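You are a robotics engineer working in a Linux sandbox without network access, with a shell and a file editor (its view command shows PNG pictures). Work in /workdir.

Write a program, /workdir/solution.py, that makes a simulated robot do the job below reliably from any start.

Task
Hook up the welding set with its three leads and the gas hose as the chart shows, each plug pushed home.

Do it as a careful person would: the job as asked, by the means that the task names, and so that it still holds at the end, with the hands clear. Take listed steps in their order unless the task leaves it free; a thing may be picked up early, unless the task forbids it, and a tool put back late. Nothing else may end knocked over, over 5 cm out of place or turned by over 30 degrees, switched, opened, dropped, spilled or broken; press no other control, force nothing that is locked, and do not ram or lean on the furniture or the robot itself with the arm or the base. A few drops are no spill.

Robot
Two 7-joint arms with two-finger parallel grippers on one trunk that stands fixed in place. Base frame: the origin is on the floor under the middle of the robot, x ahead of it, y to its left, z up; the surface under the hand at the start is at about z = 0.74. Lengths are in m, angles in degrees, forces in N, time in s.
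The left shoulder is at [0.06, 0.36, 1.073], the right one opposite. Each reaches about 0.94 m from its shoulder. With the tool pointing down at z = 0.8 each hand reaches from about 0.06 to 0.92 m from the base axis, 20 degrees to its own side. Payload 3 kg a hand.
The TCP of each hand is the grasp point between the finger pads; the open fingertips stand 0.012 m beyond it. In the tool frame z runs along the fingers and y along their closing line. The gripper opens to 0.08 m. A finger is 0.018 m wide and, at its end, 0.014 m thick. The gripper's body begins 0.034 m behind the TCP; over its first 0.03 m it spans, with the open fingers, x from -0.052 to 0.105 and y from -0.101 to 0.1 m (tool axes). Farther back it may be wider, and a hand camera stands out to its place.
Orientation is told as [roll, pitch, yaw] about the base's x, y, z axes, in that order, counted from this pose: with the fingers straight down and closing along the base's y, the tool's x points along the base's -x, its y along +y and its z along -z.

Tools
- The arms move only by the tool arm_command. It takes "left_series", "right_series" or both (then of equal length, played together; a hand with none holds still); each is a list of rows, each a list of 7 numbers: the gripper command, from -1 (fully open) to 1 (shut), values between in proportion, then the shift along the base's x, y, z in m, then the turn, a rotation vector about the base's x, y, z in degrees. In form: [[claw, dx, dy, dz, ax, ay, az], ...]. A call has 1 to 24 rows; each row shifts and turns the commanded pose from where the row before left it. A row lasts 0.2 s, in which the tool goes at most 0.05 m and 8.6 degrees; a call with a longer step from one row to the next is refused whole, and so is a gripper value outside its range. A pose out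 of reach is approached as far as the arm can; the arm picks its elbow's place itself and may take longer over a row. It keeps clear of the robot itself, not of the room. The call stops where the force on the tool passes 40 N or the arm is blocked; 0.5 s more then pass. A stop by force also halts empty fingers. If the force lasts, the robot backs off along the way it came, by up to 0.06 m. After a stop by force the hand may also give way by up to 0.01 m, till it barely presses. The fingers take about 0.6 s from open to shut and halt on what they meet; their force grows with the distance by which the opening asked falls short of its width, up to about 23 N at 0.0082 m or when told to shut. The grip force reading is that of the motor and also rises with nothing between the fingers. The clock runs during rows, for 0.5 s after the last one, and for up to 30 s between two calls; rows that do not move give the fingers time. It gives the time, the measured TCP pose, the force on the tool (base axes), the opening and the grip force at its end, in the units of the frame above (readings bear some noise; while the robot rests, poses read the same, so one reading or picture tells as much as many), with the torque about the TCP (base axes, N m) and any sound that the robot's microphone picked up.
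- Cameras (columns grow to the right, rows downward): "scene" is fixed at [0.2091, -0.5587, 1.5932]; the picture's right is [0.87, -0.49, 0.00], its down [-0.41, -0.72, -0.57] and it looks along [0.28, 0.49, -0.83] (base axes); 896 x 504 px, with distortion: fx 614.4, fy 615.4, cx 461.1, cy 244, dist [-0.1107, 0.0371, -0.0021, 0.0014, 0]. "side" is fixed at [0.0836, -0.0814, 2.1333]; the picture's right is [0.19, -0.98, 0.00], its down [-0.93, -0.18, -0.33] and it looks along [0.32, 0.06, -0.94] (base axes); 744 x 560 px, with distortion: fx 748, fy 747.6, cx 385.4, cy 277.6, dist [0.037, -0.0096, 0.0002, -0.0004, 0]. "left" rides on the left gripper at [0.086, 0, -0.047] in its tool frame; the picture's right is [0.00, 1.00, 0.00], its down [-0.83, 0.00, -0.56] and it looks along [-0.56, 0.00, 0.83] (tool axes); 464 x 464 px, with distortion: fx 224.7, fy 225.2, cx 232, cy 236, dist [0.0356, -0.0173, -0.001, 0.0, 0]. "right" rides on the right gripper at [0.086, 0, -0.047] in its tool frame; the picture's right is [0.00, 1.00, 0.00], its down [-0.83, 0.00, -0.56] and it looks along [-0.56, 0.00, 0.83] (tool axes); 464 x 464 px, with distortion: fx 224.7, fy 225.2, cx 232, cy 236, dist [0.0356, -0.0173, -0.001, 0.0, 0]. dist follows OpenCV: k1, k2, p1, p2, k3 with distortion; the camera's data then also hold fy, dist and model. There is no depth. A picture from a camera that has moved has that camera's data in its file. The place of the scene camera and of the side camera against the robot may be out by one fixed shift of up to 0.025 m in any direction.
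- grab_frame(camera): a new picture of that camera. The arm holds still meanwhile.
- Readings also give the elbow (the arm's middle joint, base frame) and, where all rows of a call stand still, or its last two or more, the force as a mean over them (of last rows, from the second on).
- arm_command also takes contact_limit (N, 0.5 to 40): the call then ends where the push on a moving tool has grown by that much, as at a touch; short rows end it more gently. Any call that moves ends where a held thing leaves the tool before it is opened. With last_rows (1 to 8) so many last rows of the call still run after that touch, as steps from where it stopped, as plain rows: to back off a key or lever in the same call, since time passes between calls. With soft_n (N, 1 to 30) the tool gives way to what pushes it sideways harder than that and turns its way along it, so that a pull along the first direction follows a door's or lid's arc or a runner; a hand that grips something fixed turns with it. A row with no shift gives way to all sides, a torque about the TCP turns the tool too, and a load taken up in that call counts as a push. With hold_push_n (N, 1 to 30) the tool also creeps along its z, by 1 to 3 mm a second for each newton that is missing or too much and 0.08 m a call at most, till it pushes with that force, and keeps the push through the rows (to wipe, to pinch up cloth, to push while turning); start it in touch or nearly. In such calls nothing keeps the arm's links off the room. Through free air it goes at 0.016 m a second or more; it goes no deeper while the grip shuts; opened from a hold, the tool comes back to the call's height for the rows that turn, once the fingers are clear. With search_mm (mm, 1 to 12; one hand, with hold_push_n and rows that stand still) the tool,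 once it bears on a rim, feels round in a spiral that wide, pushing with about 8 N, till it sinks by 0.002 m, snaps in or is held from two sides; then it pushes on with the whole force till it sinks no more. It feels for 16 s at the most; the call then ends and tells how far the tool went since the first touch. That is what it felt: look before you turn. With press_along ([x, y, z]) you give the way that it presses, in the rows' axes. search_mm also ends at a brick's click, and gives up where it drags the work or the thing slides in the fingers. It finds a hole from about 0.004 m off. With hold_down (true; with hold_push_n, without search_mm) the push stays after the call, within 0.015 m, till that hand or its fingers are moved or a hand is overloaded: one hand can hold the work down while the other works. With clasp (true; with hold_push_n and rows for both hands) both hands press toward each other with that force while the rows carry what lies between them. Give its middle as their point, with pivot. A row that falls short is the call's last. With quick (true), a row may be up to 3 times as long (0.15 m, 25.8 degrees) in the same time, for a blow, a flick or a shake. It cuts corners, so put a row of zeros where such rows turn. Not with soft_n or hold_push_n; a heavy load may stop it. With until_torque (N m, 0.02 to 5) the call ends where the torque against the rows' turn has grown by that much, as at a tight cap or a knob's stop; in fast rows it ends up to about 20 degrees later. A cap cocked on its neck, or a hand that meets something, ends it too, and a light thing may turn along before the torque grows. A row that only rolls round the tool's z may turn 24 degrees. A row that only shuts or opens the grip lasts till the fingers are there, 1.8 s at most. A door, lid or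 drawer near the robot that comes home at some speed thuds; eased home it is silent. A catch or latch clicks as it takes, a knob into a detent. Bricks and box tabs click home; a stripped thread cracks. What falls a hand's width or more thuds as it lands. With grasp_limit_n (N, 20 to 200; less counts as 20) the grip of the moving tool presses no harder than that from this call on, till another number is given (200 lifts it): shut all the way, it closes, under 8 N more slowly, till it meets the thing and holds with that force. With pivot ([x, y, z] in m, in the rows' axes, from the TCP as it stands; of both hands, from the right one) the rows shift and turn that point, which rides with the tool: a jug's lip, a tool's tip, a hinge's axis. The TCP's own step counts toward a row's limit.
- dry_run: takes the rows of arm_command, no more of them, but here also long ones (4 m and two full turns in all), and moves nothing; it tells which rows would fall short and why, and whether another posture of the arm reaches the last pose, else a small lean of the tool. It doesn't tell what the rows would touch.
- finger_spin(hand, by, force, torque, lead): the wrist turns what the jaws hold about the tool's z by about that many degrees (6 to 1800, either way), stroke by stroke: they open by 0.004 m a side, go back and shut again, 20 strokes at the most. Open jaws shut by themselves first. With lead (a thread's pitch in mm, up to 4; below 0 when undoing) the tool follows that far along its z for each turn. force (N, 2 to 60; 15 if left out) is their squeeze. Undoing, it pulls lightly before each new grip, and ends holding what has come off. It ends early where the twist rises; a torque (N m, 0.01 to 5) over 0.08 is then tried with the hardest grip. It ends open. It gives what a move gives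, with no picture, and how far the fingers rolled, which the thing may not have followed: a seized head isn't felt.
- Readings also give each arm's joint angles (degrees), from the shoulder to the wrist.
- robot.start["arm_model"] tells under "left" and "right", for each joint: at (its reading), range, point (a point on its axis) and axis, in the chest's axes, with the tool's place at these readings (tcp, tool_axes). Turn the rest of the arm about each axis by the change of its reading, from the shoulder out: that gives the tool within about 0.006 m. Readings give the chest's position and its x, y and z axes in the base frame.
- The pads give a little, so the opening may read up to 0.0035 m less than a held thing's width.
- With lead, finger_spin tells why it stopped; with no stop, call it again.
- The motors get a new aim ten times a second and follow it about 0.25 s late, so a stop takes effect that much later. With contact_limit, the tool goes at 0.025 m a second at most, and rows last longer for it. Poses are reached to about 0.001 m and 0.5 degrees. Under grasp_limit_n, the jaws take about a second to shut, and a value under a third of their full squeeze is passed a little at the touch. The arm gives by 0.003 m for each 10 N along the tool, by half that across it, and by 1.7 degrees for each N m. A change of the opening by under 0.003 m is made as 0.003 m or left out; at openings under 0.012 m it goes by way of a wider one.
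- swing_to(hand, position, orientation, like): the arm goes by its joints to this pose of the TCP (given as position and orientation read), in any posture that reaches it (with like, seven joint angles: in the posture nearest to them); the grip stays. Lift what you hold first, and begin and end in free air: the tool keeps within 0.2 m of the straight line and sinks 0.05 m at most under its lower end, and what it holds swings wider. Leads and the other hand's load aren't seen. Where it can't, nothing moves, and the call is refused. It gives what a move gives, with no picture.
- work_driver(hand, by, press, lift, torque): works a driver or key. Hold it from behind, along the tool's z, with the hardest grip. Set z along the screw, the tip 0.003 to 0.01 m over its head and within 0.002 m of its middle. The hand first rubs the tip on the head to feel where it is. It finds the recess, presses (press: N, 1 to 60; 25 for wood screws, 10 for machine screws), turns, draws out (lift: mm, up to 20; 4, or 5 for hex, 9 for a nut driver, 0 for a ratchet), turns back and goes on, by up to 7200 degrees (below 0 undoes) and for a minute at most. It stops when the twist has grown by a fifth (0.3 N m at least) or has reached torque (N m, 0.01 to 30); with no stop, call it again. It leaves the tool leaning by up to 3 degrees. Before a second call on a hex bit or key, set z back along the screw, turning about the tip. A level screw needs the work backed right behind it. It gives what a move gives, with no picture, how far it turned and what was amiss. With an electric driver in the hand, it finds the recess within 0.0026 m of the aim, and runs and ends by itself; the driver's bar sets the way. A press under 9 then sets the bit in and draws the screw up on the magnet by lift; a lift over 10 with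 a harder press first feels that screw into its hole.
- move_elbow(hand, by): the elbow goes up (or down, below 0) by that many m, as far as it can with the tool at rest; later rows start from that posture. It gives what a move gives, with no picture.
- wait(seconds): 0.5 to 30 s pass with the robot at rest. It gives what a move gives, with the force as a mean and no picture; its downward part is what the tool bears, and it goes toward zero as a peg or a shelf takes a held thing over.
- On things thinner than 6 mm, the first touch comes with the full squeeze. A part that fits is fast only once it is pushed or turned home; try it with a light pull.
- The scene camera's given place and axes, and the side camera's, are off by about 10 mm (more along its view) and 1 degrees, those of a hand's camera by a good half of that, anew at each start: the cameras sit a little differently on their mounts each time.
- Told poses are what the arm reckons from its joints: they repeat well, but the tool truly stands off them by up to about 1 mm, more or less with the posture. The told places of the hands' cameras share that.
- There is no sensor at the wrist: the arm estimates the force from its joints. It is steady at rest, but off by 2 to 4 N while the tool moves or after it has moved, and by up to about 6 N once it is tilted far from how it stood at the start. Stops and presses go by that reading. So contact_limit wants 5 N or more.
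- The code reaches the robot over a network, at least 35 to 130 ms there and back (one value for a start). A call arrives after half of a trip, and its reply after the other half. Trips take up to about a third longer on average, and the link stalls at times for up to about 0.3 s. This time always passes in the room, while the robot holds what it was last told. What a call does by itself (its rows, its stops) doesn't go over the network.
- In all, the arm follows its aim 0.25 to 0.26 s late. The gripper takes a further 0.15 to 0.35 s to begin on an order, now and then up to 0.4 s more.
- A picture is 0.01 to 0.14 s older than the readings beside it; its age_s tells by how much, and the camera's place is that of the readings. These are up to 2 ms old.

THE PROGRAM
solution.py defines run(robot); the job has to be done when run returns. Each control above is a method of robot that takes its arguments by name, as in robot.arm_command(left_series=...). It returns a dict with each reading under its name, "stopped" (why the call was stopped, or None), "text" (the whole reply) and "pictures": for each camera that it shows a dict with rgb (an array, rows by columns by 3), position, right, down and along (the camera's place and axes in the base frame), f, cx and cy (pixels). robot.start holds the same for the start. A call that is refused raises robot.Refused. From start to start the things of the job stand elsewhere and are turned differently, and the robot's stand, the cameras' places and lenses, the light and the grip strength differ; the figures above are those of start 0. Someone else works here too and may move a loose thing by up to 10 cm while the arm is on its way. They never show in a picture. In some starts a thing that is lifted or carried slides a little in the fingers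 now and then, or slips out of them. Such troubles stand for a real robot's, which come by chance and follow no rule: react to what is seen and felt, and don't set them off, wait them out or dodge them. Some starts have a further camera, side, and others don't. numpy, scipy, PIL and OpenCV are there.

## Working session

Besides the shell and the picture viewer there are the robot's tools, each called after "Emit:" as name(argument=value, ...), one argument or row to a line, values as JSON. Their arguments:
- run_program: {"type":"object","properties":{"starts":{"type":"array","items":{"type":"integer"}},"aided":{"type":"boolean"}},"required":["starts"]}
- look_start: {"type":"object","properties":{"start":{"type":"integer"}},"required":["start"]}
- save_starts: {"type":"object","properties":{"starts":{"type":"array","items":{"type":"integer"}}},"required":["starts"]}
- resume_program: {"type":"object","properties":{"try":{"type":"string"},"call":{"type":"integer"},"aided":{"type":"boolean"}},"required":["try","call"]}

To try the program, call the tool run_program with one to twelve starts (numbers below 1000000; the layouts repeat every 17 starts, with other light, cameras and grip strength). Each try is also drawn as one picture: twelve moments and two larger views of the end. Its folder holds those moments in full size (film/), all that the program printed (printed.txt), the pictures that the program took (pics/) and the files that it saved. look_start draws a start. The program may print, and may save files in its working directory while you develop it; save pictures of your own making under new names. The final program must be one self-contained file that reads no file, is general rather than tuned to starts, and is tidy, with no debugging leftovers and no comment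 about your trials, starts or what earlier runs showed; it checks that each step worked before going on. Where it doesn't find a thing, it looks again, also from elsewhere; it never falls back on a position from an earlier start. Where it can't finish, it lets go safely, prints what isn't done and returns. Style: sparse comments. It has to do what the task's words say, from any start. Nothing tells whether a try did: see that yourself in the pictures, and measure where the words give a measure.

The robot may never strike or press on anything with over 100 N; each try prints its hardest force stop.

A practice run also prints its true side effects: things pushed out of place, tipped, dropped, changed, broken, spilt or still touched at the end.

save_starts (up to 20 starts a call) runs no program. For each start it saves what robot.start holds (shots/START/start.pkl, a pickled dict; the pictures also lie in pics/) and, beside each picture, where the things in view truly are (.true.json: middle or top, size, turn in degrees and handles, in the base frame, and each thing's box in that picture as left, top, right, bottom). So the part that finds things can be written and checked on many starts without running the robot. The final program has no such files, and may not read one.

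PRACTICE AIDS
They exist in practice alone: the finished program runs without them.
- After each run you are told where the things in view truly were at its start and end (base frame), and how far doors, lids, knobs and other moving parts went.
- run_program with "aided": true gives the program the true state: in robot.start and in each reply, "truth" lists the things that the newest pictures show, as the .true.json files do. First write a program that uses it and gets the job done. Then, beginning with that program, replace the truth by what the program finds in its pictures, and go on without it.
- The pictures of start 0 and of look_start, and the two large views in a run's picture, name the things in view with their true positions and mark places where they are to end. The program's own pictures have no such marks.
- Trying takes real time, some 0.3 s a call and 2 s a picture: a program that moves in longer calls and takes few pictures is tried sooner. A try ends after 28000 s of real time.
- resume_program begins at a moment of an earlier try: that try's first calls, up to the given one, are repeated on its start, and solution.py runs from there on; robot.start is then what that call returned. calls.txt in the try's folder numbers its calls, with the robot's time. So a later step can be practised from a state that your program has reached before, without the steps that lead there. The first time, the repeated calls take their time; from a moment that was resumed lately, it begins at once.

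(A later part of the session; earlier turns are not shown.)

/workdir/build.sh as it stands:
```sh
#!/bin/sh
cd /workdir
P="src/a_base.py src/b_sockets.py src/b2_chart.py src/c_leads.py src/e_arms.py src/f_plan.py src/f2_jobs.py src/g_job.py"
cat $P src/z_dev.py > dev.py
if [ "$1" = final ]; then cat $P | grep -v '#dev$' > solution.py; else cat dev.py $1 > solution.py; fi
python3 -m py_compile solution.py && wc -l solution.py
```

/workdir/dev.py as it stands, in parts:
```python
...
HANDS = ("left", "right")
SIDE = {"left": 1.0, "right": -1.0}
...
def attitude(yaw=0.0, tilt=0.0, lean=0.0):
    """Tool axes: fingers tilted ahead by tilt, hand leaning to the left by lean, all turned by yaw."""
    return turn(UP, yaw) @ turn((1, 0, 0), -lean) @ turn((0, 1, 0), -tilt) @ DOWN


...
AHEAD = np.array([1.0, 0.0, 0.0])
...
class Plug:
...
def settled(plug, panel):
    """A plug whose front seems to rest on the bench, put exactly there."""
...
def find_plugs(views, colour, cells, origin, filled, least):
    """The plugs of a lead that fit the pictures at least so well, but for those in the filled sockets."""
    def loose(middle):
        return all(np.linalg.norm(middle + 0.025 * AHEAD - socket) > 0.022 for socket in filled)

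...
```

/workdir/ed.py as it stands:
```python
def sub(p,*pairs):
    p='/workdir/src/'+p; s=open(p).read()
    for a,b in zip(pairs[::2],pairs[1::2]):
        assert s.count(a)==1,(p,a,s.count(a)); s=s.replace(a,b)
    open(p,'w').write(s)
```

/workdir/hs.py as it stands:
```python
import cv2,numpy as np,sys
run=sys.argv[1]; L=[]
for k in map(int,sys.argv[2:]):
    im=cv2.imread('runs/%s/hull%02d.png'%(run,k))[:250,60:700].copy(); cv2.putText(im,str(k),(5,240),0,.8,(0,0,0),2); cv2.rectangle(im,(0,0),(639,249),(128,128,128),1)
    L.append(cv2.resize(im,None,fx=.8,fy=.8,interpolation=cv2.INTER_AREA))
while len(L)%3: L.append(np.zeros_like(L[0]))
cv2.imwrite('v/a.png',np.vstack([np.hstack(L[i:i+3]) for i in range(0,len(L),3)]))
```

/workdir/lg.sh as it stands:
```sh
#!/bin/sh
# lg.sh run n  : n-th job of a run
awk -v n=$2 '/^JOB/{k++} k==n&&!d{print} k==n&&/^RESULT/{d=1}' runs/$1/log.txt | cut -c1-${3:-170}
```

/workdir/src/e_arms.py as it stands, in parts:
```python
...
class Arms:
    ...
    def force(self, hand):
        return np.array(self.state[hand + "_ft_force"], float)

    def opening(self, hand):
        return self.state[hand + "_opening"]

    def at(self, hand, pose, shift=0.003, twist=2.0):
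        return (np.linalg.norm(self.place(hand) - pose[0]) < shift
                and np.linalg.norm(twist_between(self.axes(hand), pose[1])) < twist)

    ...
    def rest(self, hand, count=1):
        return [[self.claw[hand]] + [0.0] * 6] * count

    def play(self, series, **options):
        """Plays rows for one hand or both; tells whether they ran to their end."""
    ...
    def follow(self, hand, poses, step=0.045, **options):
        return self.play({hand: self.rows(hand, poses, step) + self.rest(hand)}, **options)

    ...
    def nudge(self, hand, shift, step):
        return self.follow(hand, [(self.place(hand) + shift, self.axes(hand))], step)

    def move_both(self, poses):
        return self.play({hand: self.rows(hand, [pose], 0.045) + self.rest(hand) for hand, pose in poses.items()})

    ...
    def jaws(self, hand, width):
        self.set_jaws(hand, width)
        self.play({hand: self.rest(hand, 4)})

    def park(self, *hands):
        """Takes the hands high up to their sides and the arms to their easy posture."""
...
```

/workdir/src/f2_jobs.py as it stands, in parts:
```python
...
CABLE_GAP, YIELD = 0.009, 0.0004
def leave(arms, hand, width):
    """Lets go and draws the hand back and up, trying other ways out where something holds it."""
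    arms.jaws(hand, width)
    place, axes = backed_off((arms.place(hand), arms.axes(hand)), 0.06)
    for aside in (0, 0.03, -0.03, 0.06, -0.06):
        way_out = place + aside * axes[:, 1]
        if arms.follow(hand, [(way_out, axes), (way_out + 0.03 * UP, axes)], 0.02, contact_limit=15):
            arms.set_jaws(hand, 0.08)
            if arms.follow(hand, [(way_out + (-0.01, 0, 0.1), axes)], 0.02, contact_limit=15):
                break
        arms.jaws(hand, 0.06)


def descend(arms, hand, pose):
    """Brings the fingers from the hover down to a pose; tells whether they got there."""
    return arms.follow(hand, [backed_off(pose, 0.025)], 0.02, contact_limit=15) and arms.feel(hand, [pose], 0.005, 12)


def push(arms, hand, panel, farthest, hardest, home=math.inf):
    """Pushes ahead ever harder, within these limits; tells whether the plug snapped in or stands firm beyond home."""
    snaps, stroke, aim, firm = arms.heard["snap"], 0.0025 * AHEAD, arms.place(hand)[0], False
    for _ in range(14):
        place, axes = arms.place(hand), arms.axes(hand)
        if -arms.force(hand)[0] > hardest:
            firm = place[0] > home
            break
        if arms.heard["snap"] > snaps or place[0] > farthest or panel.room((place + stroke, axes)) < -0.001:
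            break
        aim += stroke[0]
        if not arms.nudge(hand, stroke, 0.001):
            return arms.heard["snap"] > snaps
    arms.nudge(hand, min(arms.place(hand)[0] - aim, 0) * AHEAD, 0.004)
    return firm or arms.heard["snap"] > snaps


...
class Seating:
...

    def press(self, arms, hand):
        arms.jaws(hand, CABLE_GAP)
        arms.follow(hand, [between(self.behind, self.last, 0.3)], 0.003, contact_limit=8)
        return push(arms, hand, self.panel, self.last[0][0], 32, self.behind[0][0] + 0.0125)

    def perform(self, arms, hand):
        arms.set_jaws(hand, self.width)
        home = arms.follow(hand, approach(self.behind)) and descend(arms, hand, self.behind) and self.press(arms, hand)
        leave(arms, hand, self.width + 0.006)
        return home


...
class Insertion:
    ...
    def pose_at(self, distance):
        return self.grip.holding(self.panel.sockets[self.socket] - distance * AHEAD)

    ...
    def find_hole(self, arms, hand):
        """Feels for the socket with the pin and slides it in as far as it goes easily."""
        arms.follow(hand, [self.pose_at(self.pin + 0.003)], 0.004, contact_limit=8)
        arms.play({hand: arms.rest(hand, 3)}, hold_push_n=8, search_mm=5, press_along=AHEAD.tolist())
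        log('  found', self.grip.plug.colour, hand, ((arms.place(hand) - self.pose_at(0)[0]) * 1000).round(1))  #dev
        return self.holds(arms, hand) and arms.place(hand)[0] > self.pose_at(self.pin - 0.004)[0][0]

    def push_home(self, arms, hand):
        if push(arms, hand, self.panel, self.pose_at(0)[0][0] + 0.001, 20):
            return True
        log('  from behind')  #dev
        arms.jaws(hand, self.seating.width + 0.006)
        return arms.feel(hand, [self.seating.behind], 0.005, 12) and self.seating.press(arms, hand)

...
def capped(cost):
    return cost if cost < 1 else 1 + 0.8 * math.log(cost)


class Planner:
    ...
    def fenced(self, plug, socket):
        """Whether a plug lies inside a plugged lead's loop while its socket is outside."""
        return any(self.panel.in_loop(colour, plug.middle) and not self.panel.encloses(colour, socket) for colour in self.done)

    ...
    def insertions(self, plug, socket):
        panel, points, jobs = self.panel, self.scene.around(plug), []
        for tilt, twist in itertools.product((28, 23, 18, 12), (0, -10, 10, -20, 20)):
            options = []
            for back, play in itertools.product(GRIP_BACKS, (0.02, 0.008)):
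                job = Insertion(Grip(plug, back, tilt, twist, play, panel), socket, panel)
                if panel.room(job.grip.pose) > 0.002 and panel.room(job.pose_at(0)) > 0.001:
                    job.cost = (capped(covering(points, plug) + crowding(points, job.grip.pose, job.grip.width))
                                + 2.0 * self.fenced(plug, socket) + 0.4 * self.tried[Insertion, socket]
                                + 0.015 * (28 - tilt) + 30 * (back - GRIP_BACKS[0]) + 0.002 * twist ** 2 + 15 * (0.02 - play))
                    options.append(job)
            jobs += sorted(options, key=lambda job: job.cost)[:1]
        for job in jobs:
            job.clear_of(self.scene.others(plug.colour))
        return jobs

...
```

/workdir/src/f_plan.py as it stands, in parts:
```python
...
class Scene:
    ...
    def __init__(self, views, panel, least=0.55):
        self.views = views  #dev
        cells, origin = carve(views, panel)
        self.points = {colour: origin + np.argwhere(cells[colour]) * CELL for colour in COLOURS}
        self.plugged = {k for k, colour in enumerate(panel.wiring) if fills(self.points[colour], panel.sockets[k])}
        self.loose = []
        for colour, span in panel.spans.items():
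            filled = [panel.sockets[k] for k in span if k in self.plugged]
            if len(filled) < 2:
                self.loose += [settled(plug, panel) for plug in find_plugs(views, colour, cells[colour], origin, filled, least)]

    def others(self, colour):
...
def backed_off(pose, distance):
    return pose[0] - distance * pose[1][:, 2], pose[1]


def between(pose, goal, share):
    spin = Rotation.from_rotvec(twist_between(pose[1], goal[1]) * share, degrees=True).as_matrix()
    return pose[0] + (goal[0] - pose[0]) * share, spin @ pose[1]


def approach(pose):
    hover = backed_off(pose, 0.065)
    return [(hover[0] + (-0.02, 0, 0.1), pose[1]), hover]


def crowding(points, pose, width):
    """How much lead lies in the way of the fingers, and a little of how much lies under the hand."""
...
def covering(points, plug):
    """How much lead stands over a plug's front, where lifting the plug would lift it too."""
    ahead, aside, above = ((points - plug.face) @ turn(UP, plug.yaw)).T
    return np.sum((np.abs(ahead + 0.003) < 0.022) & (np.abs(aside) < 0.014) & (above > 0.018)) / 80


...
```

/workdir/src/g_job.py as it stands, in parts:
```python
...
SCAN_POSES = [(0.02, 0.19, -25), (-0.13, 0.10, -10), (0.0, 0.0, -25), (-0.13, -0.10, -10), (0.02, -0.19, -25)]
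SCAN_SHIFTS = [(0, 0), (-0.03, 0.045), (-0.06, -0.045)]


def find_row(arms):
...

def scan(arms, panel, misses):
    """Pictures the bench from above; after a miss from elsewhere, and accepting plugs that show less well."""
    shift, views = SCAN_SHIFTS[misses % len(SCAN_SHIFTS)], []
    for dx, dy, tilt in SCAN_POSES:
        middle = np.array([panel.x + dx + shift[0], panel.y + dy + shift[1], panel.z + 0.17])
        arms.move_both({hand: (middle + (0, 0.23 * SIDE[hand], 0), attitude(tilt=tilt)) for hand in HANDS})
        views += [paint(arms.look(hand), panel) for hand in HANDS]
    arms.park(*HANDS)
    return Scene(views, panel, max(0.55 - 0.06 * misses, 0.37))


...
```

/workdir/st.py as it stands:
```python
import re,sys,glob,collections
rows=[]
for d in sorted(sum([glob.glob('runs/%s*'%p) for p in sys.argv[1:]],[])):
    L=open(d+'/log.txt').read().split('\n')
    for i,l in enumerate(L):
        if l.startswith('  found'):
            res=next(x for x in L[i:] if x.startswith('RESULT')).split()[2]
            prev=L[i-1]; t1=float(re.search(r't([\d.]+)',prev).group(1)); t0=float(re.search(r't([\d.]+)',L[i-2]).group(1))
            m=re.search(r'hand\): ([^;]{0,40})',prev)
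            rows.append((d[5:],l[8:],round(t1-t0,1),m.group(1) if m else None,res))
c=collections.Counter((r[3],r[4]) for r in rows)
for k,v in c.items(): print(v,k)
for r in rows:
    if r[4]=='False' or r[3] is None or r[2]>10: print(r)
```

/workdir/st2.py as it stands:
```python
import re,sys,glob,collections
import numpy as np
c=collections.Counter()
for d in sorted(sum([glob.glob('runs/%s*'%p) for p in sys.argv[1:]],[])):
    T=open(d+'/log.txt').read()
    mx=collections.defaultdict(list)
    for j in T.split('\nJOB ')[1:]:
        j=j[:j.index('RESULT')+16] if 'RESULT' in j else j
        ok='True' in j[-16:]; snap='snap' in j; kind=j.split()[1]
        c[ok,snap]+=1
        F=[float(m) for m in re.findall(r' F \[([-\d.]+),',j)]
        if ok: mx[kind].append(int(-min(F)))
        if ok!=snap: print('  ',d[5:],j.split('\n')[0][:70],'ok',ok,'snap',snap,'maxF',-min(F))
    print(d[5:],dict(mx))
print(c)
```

```bash
cd /workdir && for n in 9 10 12 13; do ./lg.sh 029_start33 $n 150; done; python3 hs.py 029_start33 5 6 7 8 9 13 17 19 21
```

```text
JOB right yellow [ 0.6462 -0.2086  0.7506] y-2 p0.0 q0.72->4 cost 1.93 tilt 28 b37 twist 0 w 0.039 rise 0.034
     t660.5 r [ 0.5777 -0.2065  0.8146] [-0.1, -28.0, -2.0] F [0.6, 0.7, -1.1] o 0.0389 0.1  
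  close 0.59
     t663.0 r [ 0.5977 -0.2066  0.7804] [-0.2, -28.0, -1.5] F [-0.6, 2.1, 0.7] o 0.0389 0.1  
     t665.0 r [ 0.6082 -0.2088  0.7595] [0.6, -28.3, -1.4] F [-3.5, -0.7, 4.7] o 0.0383 0.1  
     t666.1 r [ 0.6089 -0.2078  0.7581] [0.4, -27.9, -1.6] F [-4.9, -1.7, 6.5] o 0.038 0.0  
     t672.3 r [ 0.6098 -0.2075  0.7567] [0.0, -27.7, -1.9] F [-2.1, 1.2, 2.9] o 0.0228 23.1  
     t674.1 r [ 0.61  -0.208  0.756] [-0.1, -27.7, -1.8] F [-1.6, -0.7, 1.1] o 0.0323 0.1  
     t678.5 r [ 0.582  -0.2058  0.8387] [-0.3, -27.7, -1.7] F [-0.5, 2.6, -0.1] o 0.0327 0.1  
RESULT 4 False
JOB right yellow [ 0.6483 -0.2006  0.7506] y0 p0.0 q0.73->4 cost 2.55 tilt 23 b37 twist 0 w 0.039 rise 0.034
     t712.3 r [ 0.5856 -0.2009  0.8183] [-0.2, -23.2, 0.2] F [-0.9, 2.0, -0.9] o 0.0389 0.0  
  close 0.62
     t715.0 r [ 0.5975 -0.1995  0.7889] [1.1, -23.2, 0.5] F [-5.9, -0.9, 6.2] o 0.0386 0.1 stopped in row 4 (right hand): the force on the tool change
     t716.3 r [ 0.5976 -0.1995  0.7887] [1.1, -23.1, 0.5] F [-5.9, -0.9, 6.0] o 0.0386 0.1  
     t720.7 r [ 0.5752 -0.2009  0.8709] [0.6, -23.0, 0.4] F [0.2, 1.7, -1.9] o 0.0389 0.2  
RESULT 4 False
JOB left yellow [ 0.6482 -0.2002  0.7506] y1 p0.0 q0.75->4 cost 3.34 tilt 28 b37 twist 0 w 0.039 rise 0.034
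     t790.0 l [ 0.5804 -0.201   0.8158] [0.1, -27.9, 0.1] F [-1.5, -0.2, 1.5] o 0.0389 0.0  
  close 0.60
     t792.5 l [ 0.5991 -0.2004  0.7795] [0.2, -27.9, 0.5] F [-1.7, -1.3, 2.9] o 0.0386 0.0  
     t794.3 l [ 0.6086 -0.2042  0.7615] [0.0, -28.4, 0.9] F [-4.2, -4.0, 8.5] o 0.038 0.2  
     t795.5 l [ 0.6102 -0.202   0.76  ] [0.1, -28.1, 0.5] F [-8.9, -7.4, 12.3] o 0.0376 0.1  
     t801.6 l [ 0.6108 -0.1999  0.7579] [-0.2, -28.3, 0.4] F [-9.0, -4.6, 9.0] o 0.0238 22.8  
     t804.9 l [ 0.6073 -0.2036  0.7619] [0.7, -28.4, 0.0] F [0.2, -4.3, 5.7] o 0.0327 0.0  
     t809.2 l [ 0.5856 -0.198   0.8365] [-0.5, -28.0, 0.5] F [-0.9, -0.1, 1.7] o 0.0337 0.1  
RESULT 4 False
JOB right blue [ 0.6586 -0.2425  0.7496] y-33 p0.0 q0.77->6 cost 3.13 tilt 28 b33 twist 10 w 0.043 rise 0.003
     t838.9 r [ 0.603  -0.2122  0.8153] [0.1, -28.1, -23.1] F [-0.8, 2.2, 0.5] o 0.0426 0.1  
  close 0.61
     t841.4 r [ 0.62   -0.22    0.7799] [0.1, -28.1, -23.6] F [0.4, 1.5, 0.6] o 0.0426 0.0  
     t843.0 r [ 0.6251 -0.222   0.7734] [0.8, -27.9, -23.4] F [-1.1, 1.0, 2.0] o 0.0422 0.0 stopped in row 5 (right hand): the force on the tool chang
     t844.3 r [ 0.6241 -0.2221  0.7734] [0.3, -27.9, -23.4] F [1.3, 0.4, 3.3] o 0.0422 0.0  
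     t848.7 r [ 0.5977 -0.2106  0.8551] [0.0, -28.0, -23.1] F [-0.4, 2.8, -0.7] o 0.0426 0.0  
RESULT 6 False
```

View /workdir/v/a.png

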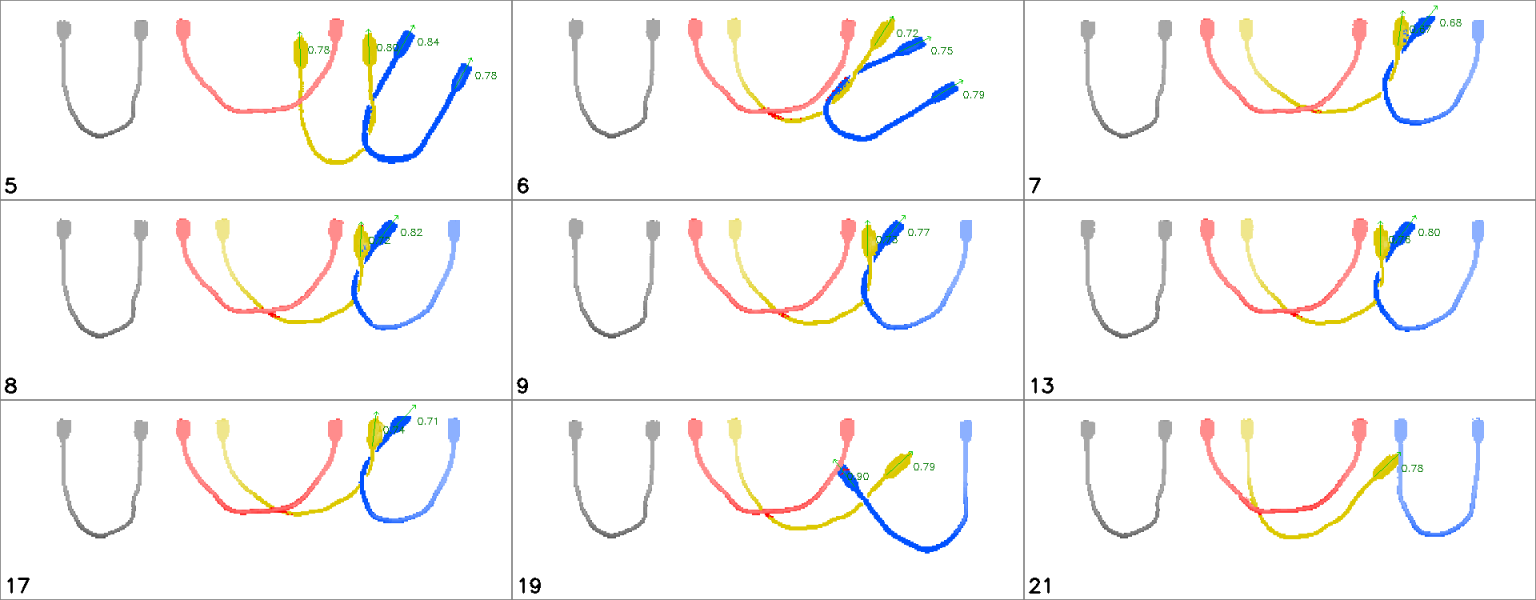

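```bash
cd /workdir && awk '/^SCAN/{k=$2} k>=8&&k<=17&&(/^SCAN/||/^   opt/)' runs/029_start33/log.txt | sed -E 's/ +/ /g; s/p0.0 q[0-9.]+//g; s/twist.*//' | cut -c1-165 | head -50
```

```text
SCAN 8 t 653.7 plugged [0, 1, 2, 3, 5, 7]
 opt yellow [ 0.6462 -0.2086 0.7506] y-2 ->4 cost 1.93 tilt 28 b37 
 opt TUG yellow [ 0.6462 -0.2086 0.7506] y-2 ->4 cost 3.85 tilt 0 at [ 0.585 -0.209 0.762] by [-0.026 0.015 0.003] to yellow [ 0.6202 -0.1936 0.7506] y-2 
 opt blue [ 0.6592 -0.2578 0.7496] y-39 ->6 cost 4.08 tilt 28 b37 
 opt TUG yellow [ 0.6462 -0.2086 0.7506] y-2 ->6 cost 6.41 tilt 0 at [ 0.585 -0.209 0.762] by [-0.026 0.015 0.003] to yellow [ 0.6202 -0.1936 0.7506] y-2 
SCAN 9 t 706.1 plugged [0, 1, 2, 3, 5, 7]
 opt yellow [ 0.6483 -0.2006 0.7506] y0 ->4 cost 2.48 tilt 28 b37 
 opt blue [ 0.6595 -0.2505 0.7541] y-40 p6.3 q0.77->6 cost 4.06 tilt 23 b37 
 opt TUG yellow [ 0.6483 -0.2006 0.7506] y0 ->4 cost 4.88 tilt 0 at [ 0.586 -0.204 0.76 ] by [-0.074 0.043 0.003] to yellow [ 0.5747 -0.1581 0.7506] y0 
 opt TUG yellow [ 0.6483 -0.2006 0.7506] y0 ->6 cost 7.25 tilt 20 at [ 0.584 -0.204 0.759] by [-0.027 0.048 0.003] to yellow [ 0.6208 -0.1529 0.7506] y0 
SCAN 10 t 744.0 plugged [0, 1, 2, 3, 5, 7]
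 opt yellow [ 0.6481 -0.2007 0.7506] y0 ->4 cost 3.00 tilt 28 b37 
 opt blue [ 0.6592 -0.2496 0.7544] y-39 p6.4 q0.79->6 cost 4.15 tilt 18 b37 
 opt TUG yellow [ 0.6481 -0.2007 0.7506] y0 ->4 cost 4.70 tilt 0 at [ 0.586 -0.204 0.76 ] by [-0.074 0.042 0.003] to yellow [ 0.5745 -0.1582 0.7506] y0 
 opt TUG yellow [ 0.6481 -0.2007 0.7506] y0 ->6 cost 7.27 tilt 0 at [ 0.586 -0.204 0.76 ] by [-0.074 0.042 0.003] to yellow [ 0.5745 -0.1582 0.7506] y0 
SCAN 11 t 782.8 plugged [0, 1, 2, 3, 5, 7]
 opt yellow [ 0.6482 -0.2002 0.7506] y1 ->4 cost 3.34 tilt 28 b37 
 opt TUG yellow [ 0.6482 -0.2002 0.7506] y1 ->4 cost 4.72 tilt 20 at [ 0.584 -0.203 0.76 ] by [-0.074 0.042 0.003] to yellow [ 0.5746 -0.1577 0.7506] y1 
 opt TUG yellow [ 0.6482 -0.2002 0.7506] y1 ->6 cost 6.97 tilt 20 at [ 0.584 -0.203 0.76 ] by [-0.048 0.027 0.003] to yellow [ 0.6005 -0.1727 0.7506] y1 
SCAN 12 t 832.9 plugged [0, 1, 2, 3, 5, 7]
 opt blue [ 0.6586 -0.2425 0.7496] y-33 ->6 cost 3.13 tilt 28 b33 
 opt yellow [ 0.6451 -0.1971 0.7506] y2 p-6.3 q0.78->4 cost 3.75 tilt 28 b37 
 opt TUG yellow [ 0.6451 -0.1971 0.7506] y2 p-6.3 q0.78->4 cost 4.71 tilt 20 at [ 0.581 -0.203 0.762] by [-0.027 0.048 0.003] to yellow [ 0.6176 -0.1495 0.7506] y2 p
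 opt TUG yellow [ 0.6451 -0.1971 0.7506] y2 p-6.3 q0.78->6 cost 6.72 tilt 20 at [ 0.581 -0.203 0.762] by [-0.027 0.048 0.003] to yellow [ 0.6176 -0.1495 0.7506] y2 p
SCAN 13 t 871.5 plugged [0, 1, 2, 3, 5, 7]
 opt yellow [ 0.6479 -0.2016 0.7506] y0 p-6.4 q0.76->4 cost 3.51 tilt 28 b37 
 opt blue [ 0.6592 -0.248 0.7496] y-36 ->6 cost 4.28 tilt 23 b33 
 opt TUG yellow [ 0.6479 -0.2016 0.7506] y0 p-6.4 q0.76->4 cost 4.41 tilt 20 at [ 0.584 -0.204 0.762] by [-0.048 0.027 0.003] to yellow [ 0.6002 -0.1741 0.7506] y0 p
 opt TUG yellow [ 0.6479 -0.2016 0.7506] y0 p-6.4 q0.76->6 cost 6.34 tilt 20 at [ 0.584 -0.204 0.762] by [-0.048 0.027 0.003] to yellow [ 0.6002 -0.1741 0.7506] y0 p
SCAN 14 t 915.3 plugged [0, 1, 2, 3, 5, 7]
 opt yellow [ 0.6476 -0.2017 0.7506] y-0 ->4 cost 4.12 tilt 28 b37 
 opt blue [ 0.6591 -0.2479 0.7496] y-36 ->6 cost 4.25 tilt 28 b33 
 opt TUG blue [ 0.6591 -0.2479 0.7496] y-36 ->6 cost 4.47 tilt 20 at [ 0.52 -0.206 0.764] by [ 0.026 -0.015 0.003] to blue [ 0.6851 -0.2629 0.7496] y-36 
 opt TUG yellow [ 0.6476 -0.2017 0.7506] y-0 ->4 cost 4.84 tilt 0 at [ 0.586 -0.205 0.761] by [-0.074 0.043 0.003] to yellow [ 0.574 -0.1592 0.7506] y-0 
 opt TUG blue [ 0.6591 -0.2479 0.7496] y-36 ->4 cost 5.38 tilt 20 at [ 0.52 -0.206 0.764] by [0.03 0. 0.003] to blue [ 0.6891 -0.2479 0.7496] y-36 
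 opt TUG yellow [ 0.6476 -0.2017 0.7506] y-0 ->6 cost 6.88 tilt 20 at [ 0.584 -0.205 0.76 ] by [-0.027 0.048 0.003] to yellow [ 0.6201 -0.1541 0.7506] y-0 
SCAN 15 t 955.8 plugged [0, 1, 2, 3, 5, 7]
 opt yellow [ 0.6496 -0.2035 0.7506] y-1 p-6.2 q0.77->4 cost 4.00 tilt 28 b37 
 opt TUG yellow [ 0.6496 -0.2035 0.7506] y-1 p-6.2 q0.77->4 cost 4.47 tilt 20 at [ 0.586 -0.205 0.761] by [-0.074 0.042 0.003] to yellow [ 0.576 -0.161 0.7506] y-1 p
 opt blue [ 0.6596 -0.2506 0.7496] y-39 ->6 cost 4.86 tilt 28 b37 
 opt TUG yellow [ 0.6496 -0.2035 0.7506] y-1 p-6.2 q0.77->6 cost 6.60 tilt 20 at [ 0.586 -0.205 0.761] by [-0.048 0.027 0.003] to yellow [ 0.602 -0.176 0.7506] y-1 p
SCAN 16 t 997.9 plugged [0, 1, 2, 3, 5, 7]
 opt TUG blue [ 0.6595 -0.2502 0.7496] y-37 ->6 cost 4.44 tilt 20 at [ 0.522 -0.205 0.764] by [ 0.026 -0.015 0.003] to blue [ 0.6855 -0.2652 0.7496] y-37 
 opt yellow [ 0.65 -0.2033 0.7506] y-1 ->4 cost 4.46 tilt 28 b37 
 opt blue [ 0.6595 -0.2502 0.7496] y-37 ->6 cost 4.88 tilt 28 b37 
 opt TUG yellow [ 0.65 -0.2033 0.7506] y-1 ->4 cost 5.11 tilt 20 at [ 0.586 -0.205 0.761] by [-0.026 0.015 0.003] to yellow [ 0.624 -0.1883 0.7506] y-1 
 opt TUG blue [ 0.6595 -0.2502 0.7496] y-37 ->4 cost 5.16 tilt 20 at [ 0.522 -0.205 0.764] by [0.03 0. 0.003] to blue [ 0.6895 -0.2502 0.7496] y-37 
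 opt TUG yellow [ 0.65 -0.2033 0.7506] y-1 ->6 cost 7.17 tilt 20 at [ 0.586 -0.205 0.761] by [-0.048 0.027 0.003] to yellow [ 0.6023 -0.1758 0.7506] y-1 
SCAN 17 t 1044.1 plugged [0, 1, 2, 3, 5, 7]
 opt yellow [ 0.6628 -0.2313 0.7584] y-7 p4.0 q0.74->4 cost 3.74 tilt 28 b37 
```

```bash
cd /workdir && cp -r src old/src_v3 && cat ed.py && python3 - <<'E'
from ed import sub
sub('g_job.py',
"""SCAN_SHIFTS = [(0, 0), (-0.03, 0.045), (-0.06, -0.045)]
""","""SCAN_SHIFTS = [(0, 0), (-0.03, 0.045), (-0.06, -0.045)]
SHOULDER, SCAN_REACH = np.array([0.06, 0.36, 1.073]), 0.68
""",
'''def scan(arms, panel, misses):''','''def within_reach(hand, place):
    outward = (place - SHOULDER * (1, SIDE[hand], 1)) * (1, 1, 0)
    return place - outward * max(0.0, 1 - SCAN_REACH / np.linalg.norm(outward))


def scan(arms, panel, misses):''',
"""        arms.move_both({hand: (middle + (0, 0.23 * SIDE[hand], 0), attitude(tilt=tilt)) for hand in HANDS})
""","""        poses = {hand: (within_reach(hand, middle + (0, 0.23 * SIDE[hand], 0)), attitude(tilt=tilt)) for hand in HANDS}
        if not arms.move_both(poses):
            arms.park(*HANDS)
            arms.move_both(poses)
""")
sub('f_plan.py',
"""            if len(filled) < 2:
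                self.loose += [settled(plug, panel) for plug in find_plugs(views, colour, cells[colour], origin, filled, least)]
""","""            for plug in find_plugs(views, colour, cells[colour], origin, filled, least) if len(filled) < 2 else []:
                inside = [k for k in span if np.linalg.norm(plug.face - panel.sockets[k]) < 0.007]
                self.plugged.update(inside)
                if not inside:
                    self.loose.append(settled(plug, panel))
""")
sub('e_arms.py',
'''    def at(self, hand, pose''','''    def squeeze(self, hand):
        return self.state[hand + "_finger_force"]

    def at(self, hand, pose''')
sub('f2_jobs.py',
"""    arms.jaws(hand, width)
    place, axes = backed_off(""","""    arms.jaws(hand, width)
    if arms.squeeze(hand) > 0.6:
        arms.jaws(hand, 0.07)
    place, axes = backed_off(""",
'''def push(arms, hand, panel, farthest, hardest, home=math.inf):
    """Pushes ahead ever harder, within these limits; tells whether the plug snapped in or stands firm beyond home."""''',
'''def push(arms, hand, panel, farthest, hardest, home=math.inf):
    """Pushes ahead ever harder, within these limits; tells whether the plug snapped in or stands firm beyond home."""''',
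"""        if not arms.nudge(hand, stroke, 0.001):
            return arms.heard["snap"] > snaps
""","""        if not arms.nudge(hand, stroke, 0.001):
            return arms.heard["snap"] > snaps or (place[0] > home and -arms.force(hand)[0] > -1e9 and False)
""" if False else """        if not arms.nudge(hand, stroke, 0.001):
            return arms.heard["snap"] > snaps
""",
"""    def press(self, arms, hand):
        arms.jaws(hand, CABLE_GAP)
        arms.follow(hand, [between(self.behind, self.last, 0.3)], 0.003, contact_limit=8)
        return push(arms, hand, self.panel, self.last[0][0], 32, self.behind[0][0] + 0.0125)
""","""    def press(self, arms, hand, hardest, home=math.inf):
        arms.jaws(hand, CABLE_GAP)
        if arms.opening(hand) > CABLE_GAP + 0.006:
            return False
        arms.follow(hand, [between(self.behind, self.last, 0.3)], 0.003, contact_limit=8)
        return push(arms, hand, self.panel, self.last[0][0], hardest, home)
""",
"""        home = arms.follow(hand, approach(self.behind)) and descend(arms, hand, self.behind) and self.press(arms, hand)
""","""        home = (arms.follow(hand, approach(self.behind)) and descend(arms, hand, self.behind)
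                and self.press(arms, hand, 34, self.behind[0][0] + 0.0125))
""",
"self.seating.press(arms, hand)","self.seating.press(arms, hand, 32)",
"""        arms.play({hand: arms.rest(hand, 3)}, hold_push_n=8, search_mm=5, press_along=AHEAD.tolist())
""","""        sank = not arms.play({hand: arms.rest(hand, 3)}, hold_push_n=8, search_mm=5, press_along=AHEAD.tolist())
""",
"self.pose_at(self.pin - 0.004)[0][0]","self.pose_at(self.pin - 0.004 if sank else 0.007)[0][0]",
"""                    job.cost = (capped(covering(points, plug) + crowding(points, job.grip.pose, job.grip.width))
                                + 2.0 * self.fenced(plug, socket) + 0.4 * self.tried[Insertion, socket]
""","""                    crowded = capped(covering(points, plug) + crowding(points, job.grip.pose, job.grip.width))
                    job.cost = (crowded + (0.4 + 0.3 * crowded) * self.tried[Insertion, socket] + 2.0 * self.fenced(plug, socket)
""")
E
diff -r old/src_v3 src | grep '^[<>]' | cut -c1-170; for n in 7 8; do ./lg.sh 029_start22 $n 130; done
```

```text
def sub(p,*pairs):
    p='/workdir/src/'+p; s=open(p).read()
    for a,b in zip(pairs[::2],pairs[1::2]):
        assert s.count(a)==1,(p,a,s.count(a)); s=s.replace(a,b)
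    open(p,'w').write(s)
>     def squeeze(self, hand):
>         return self.state[hand + "_finger_force"]
> 
>     if arms.squeeze(hand) > 0.6:
>         arms.jaws(hand, 0.07)
<     def press(self, arms, hand):
>     def press(self, arms, hand, hardest, home=math.inf):
>         if arms.opening(hand) > CABLE_GAP + 0.006:
>             return False
<         return push(arms, hand, self.panel, self.last[0][0], 32, self.behind[0][0] + 0.0125)
>         return push(arms, hand, self.panel, self.last[0][0], hardest, home)
<         home = arms.follow(hand, approach(self.behind)) and descend(arms, hand, self.behind) and self.press(arms, hand)
>         home = (arms.follow(hand, approach(self.behind)) and descend(arms, hand, self.behind)
>                 and self.press(arms, hand, 34, self.behind[0][0] + 0.0125))
<         arms.play({hand: arms.rest(hand, 3)}, hold_push_n=8, search_mm=5, press_along=AHEAD.tolist())
>         sank = not arms.play({hand: arms.rest(hand, 3)}, hold_push_n=8, search_mm=5, press_along=AHEAD.tolist())
<         return self.holds(arms, hand) and arms.place(hand)[0] > self.pose_at(self.pin - 0.004)[0][0]
>         return self.holds(arms, hand) and arms.place(hand)[0] > self.pose_at(self.pin - 0.004 if sank else 0.007)[0][0]
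<         return arms.feel(hand, [self.seating.behind], 0.005, 12) and self.seating.press(arms, hand)
>         return arms.feel(hand, [self.seating.behind], 0.005, 12) and self.seating.press(arms, hand, 32)
<                     job.cost = (capped(covering(points, plug) + crowding(points, job.grip.pose, job.grip.width))
<                                 + 2.0 * self.fenced(plug, socket) + 0.4 * self.tried[Insertion, socket]
>                     crowded = capped(covering(points, plug) + crowding(points, job.grip.pose, job.grip.width))
>                     job.cost = (crowded + (0.4 + 0.3 * crowded) * self.tried[Insertion, socket] + 2.0 * self.fenced(plug, socket)
<             if len(filled) < 2:
<                 self.loose += [settled(plug, panel) for plug in find_plugs(views, colour, cells[colour], origin, filled, least)]
>             for plug in find_plugs(views, colour, cells[colour], origin, filled, least) if len(filled) < 2 else []:
>                 inside = [k for k in span if np.linalg.norm(plug.face - panel.sockets[k]) < 0.007]
>                 self.plugged.update(inside)
>                 if not inside:
>                     self.loose.append(settled(plug, panel))
> SHOULDER, SCAN_REACH = np.array([0.06, 0.36, 1.073]), 0.68
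> def within_reach(hand, place):
>     outward = (place - SHOULDER * (1, SIDE[hand], 1)) * (1, 1, 0)
>     return place - outward * max(0.0, 1 - SCAN_REACH / np.linalg.norm(outward))
> 
> 
<         arms.move_both({hand: (middle + (0, 0.23 * SIDE[hand], 0), attitude(tilt=tilt)) for hand in HANDS})
>         poses = {hand: (within_reach(hand, middle + (0, 0.23 * SIDE[hand], 0)), attitude(tilt=tilt)) for hand in HANDS}
>         if not arms.move_both(poses):
>             arms.park(*HANDS)
>             arms.move_both(poses)
JOB left SEAT 1 tilt 28 cost -1.00
     t486.8 l [0.5766 0.2837 0.8526] [0.1, -28.0, -0.1] F [-0.8, -2.1, 2.9] o 0.0281 0.0  
     t489.1 l [0.5949 0.2825 0.8179] [0.1, -28.0, -0.1] F [-0.7, -0.3, 1.7] o 0.0281 0.1  
     t490.9 l [0.6058 0.2833 0.7963] [0.1, -28.0, -0.1] F [-0.1, -0.6, 1.6] o 0.0281 0.0  
     t492.5 l [0.6058 0.2832 0.7963] [0.1, -28.0, 0.4] F [0.4, -0.9, 1.9] o 0.0087 0.3  
     t493.8 l [0.6136 0.2831 0.796 ] [0.1, -28.0, -0.1] F [-0.7, -1.2, 2.8] o 0.0087 0.2  
     t495.2 l [0.6161 0.2827 0.7963] [0.1, -28.0, -0.1] F [-0.8, -1.6, 2.3] o 0.0087 0.1  
     t496.5 l [0.6179 0.2827 0.7961] [0.1, -27.9, 0.0] F [-3.1, -1.6, 2.2] o 0.0087 0.0  
     t497.9 l [0.6178 0.2827 0.7949] [-0.2, -28.0, -0.1] F [-9.0, -2.2, 2.9] o 0.0087 0.2  
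     t499.2 l [0.6181 0.2827 0.7954] [-0.2, -27.8, -0.1] F [-14.7, -2.1, 3.0] o 0.0087 0.0  
     t500.6 l [0.6197 0.2825 0.7949] [-0.4, -27.7, -0.1] F [-17.5, -2.1, 3.0] o 0.0087 0.0  
     t501.9 l [0.6199 0.2824 0.7951] [-0.4, -27.6, -0.1] F [-23.6, -1.6, 3.2] o 0.0087 0.2  
     t503.3 l [0.6201 0.282  0.7951] [-0.5, -27.4, 0.1] F [-30.0, -2.0, 4.4] o 0.0095 1.7  
     t504.7 l [0.62   0.2818 0.795 ] [-0.5, -27.3, 0.2] F [-36.1, -2.0, 5.3] o 0.0095 1.6  
     t506.2 l [0.6191 0.2832 0.7961] [-0.3, -28.2, 0.0] F [-3.1, -2.6, 3.6] o 0.0087 0.1  
     t508.0 l [0.6191 0.2832 0.796 ] [-0.3, -28.2, 0.0] F [-0.8, -2.2, 4.0] o 0.0338 0.0  
     t512.4 l [0.5908 0.2832 0.8786] [-0.3, -28.2, 0.0] F [0.1, -2.1, 4.0] o 0.0338 0.1  
RESULT 1 True
JOB left SEAT 2 tilt 28 cost -1.00
     t553.4 l [0.5764 0.22   0.8532] [0.2, -28.0, 0.1] F [0.6, -1.5, 2.2] o 0.0274 0.2  
     t555.8 l [0.5948 0.2201 0.8174] [0.2, -28.0, 0.1] F [-1.4, -2.1, 1.6] o 0.0274 0.1  
     t557.6 l [0.6071 0.2199 0.7968] [-0.4, -27.9, -0.2] F [-1.8, -0.8, 2.8] o 0.0274 0.1  
     t559.3 l [0.6071 0.22   0.7968] [-0.4, -27.9, -0.2] F [-1.8, -0.2, 2.7] o 0.0091 0.5  
     t560.7 l [0.6133 0.2202 0.7958] [-0.1, -28.2, 0.0] F [-1.3, -0.1, 3.2] o 0.0091 0.7  
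     t562.0 l [0.6161 0.2198 0.7958] [-0.1, -28.2, 0.0] F [-1.8, 0.3, 3.9] o 0.0091 0.6  
     t563.4 l [0.6182 0.2201 0.796 ] [-0.1, -28.2, 0.0] F [-0.5, -0.8, 3.5] o 0.0091 0.0  
     t564.7 l [0.6193 0.2199 0.7958] [-0.1, -28.1, 0.0] F [-6.9, -0.1, 3.7] o 0.0091 0.9  
     t566.1 l [0.6194 0.2191 0.7954] [-0.1, -27.9, 0.0] F [-12.8, 0.7, 4.6] o 0.0095 1.2  
     t567.5 l [0.6196 0.2191 0.7955] [-0.2, -27.7, 0.1] F [-19.5, 0.3, 3.9] o 0.0095 1.4  
     t568.8 l [0.6197 0.2189 0.7953] [-0.2, -27.5, 0.1] F [-25.3, 1.6, 4.0] o 0.0095 1.4  
     t570.2 l [0.6199 0.2188 0.7955] [-0.2, -27.4, 0.1] F [-31.1, 2.4, 5.2] o 0.0095 1.0  
     t571.5 l [0.6199 0.2184 0.7949] [-0.2, -27.2, 0.2] F [-40.2, 3.5, 6.5] o 0.0099 2.3  
     t573.1 l [0.6192 0.2201 0.7961] [-0.1, -28.2, 0.0] F [-3.9, -1.6, 2.1] o 0.0091 0.0  
     t575.0 l [0.6203 0.22   0.7961] [-0.1, -28.2, 0.0] F [-1.1, -1.6, 2.8] o 0.0338 0.1  
     t579.4 l [0.5917 0.22   0.8779] [-0.1, -28.2, 0.1] F [0.1, -0.5, 1.6] o 0.0338 0.1  
RESULT 2 True
```

```bash
cd /workdir && python3 - <<'E'
from ed import sub
sub('f2_jobs.py',
"""        if not arms.nudge(hand, stroke, 0.001):
            return arms.heard["snap"] > snaps
""","""        if not arms.nudge(hand, stroke, 0.001):
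            return place[0] > home or arms.heard["snap"] > snaps
""","self.press(arms, hand, 34,","self.press(arms, hand, 35,")
E
./build.sh
```

```text
1185 solution.py
```

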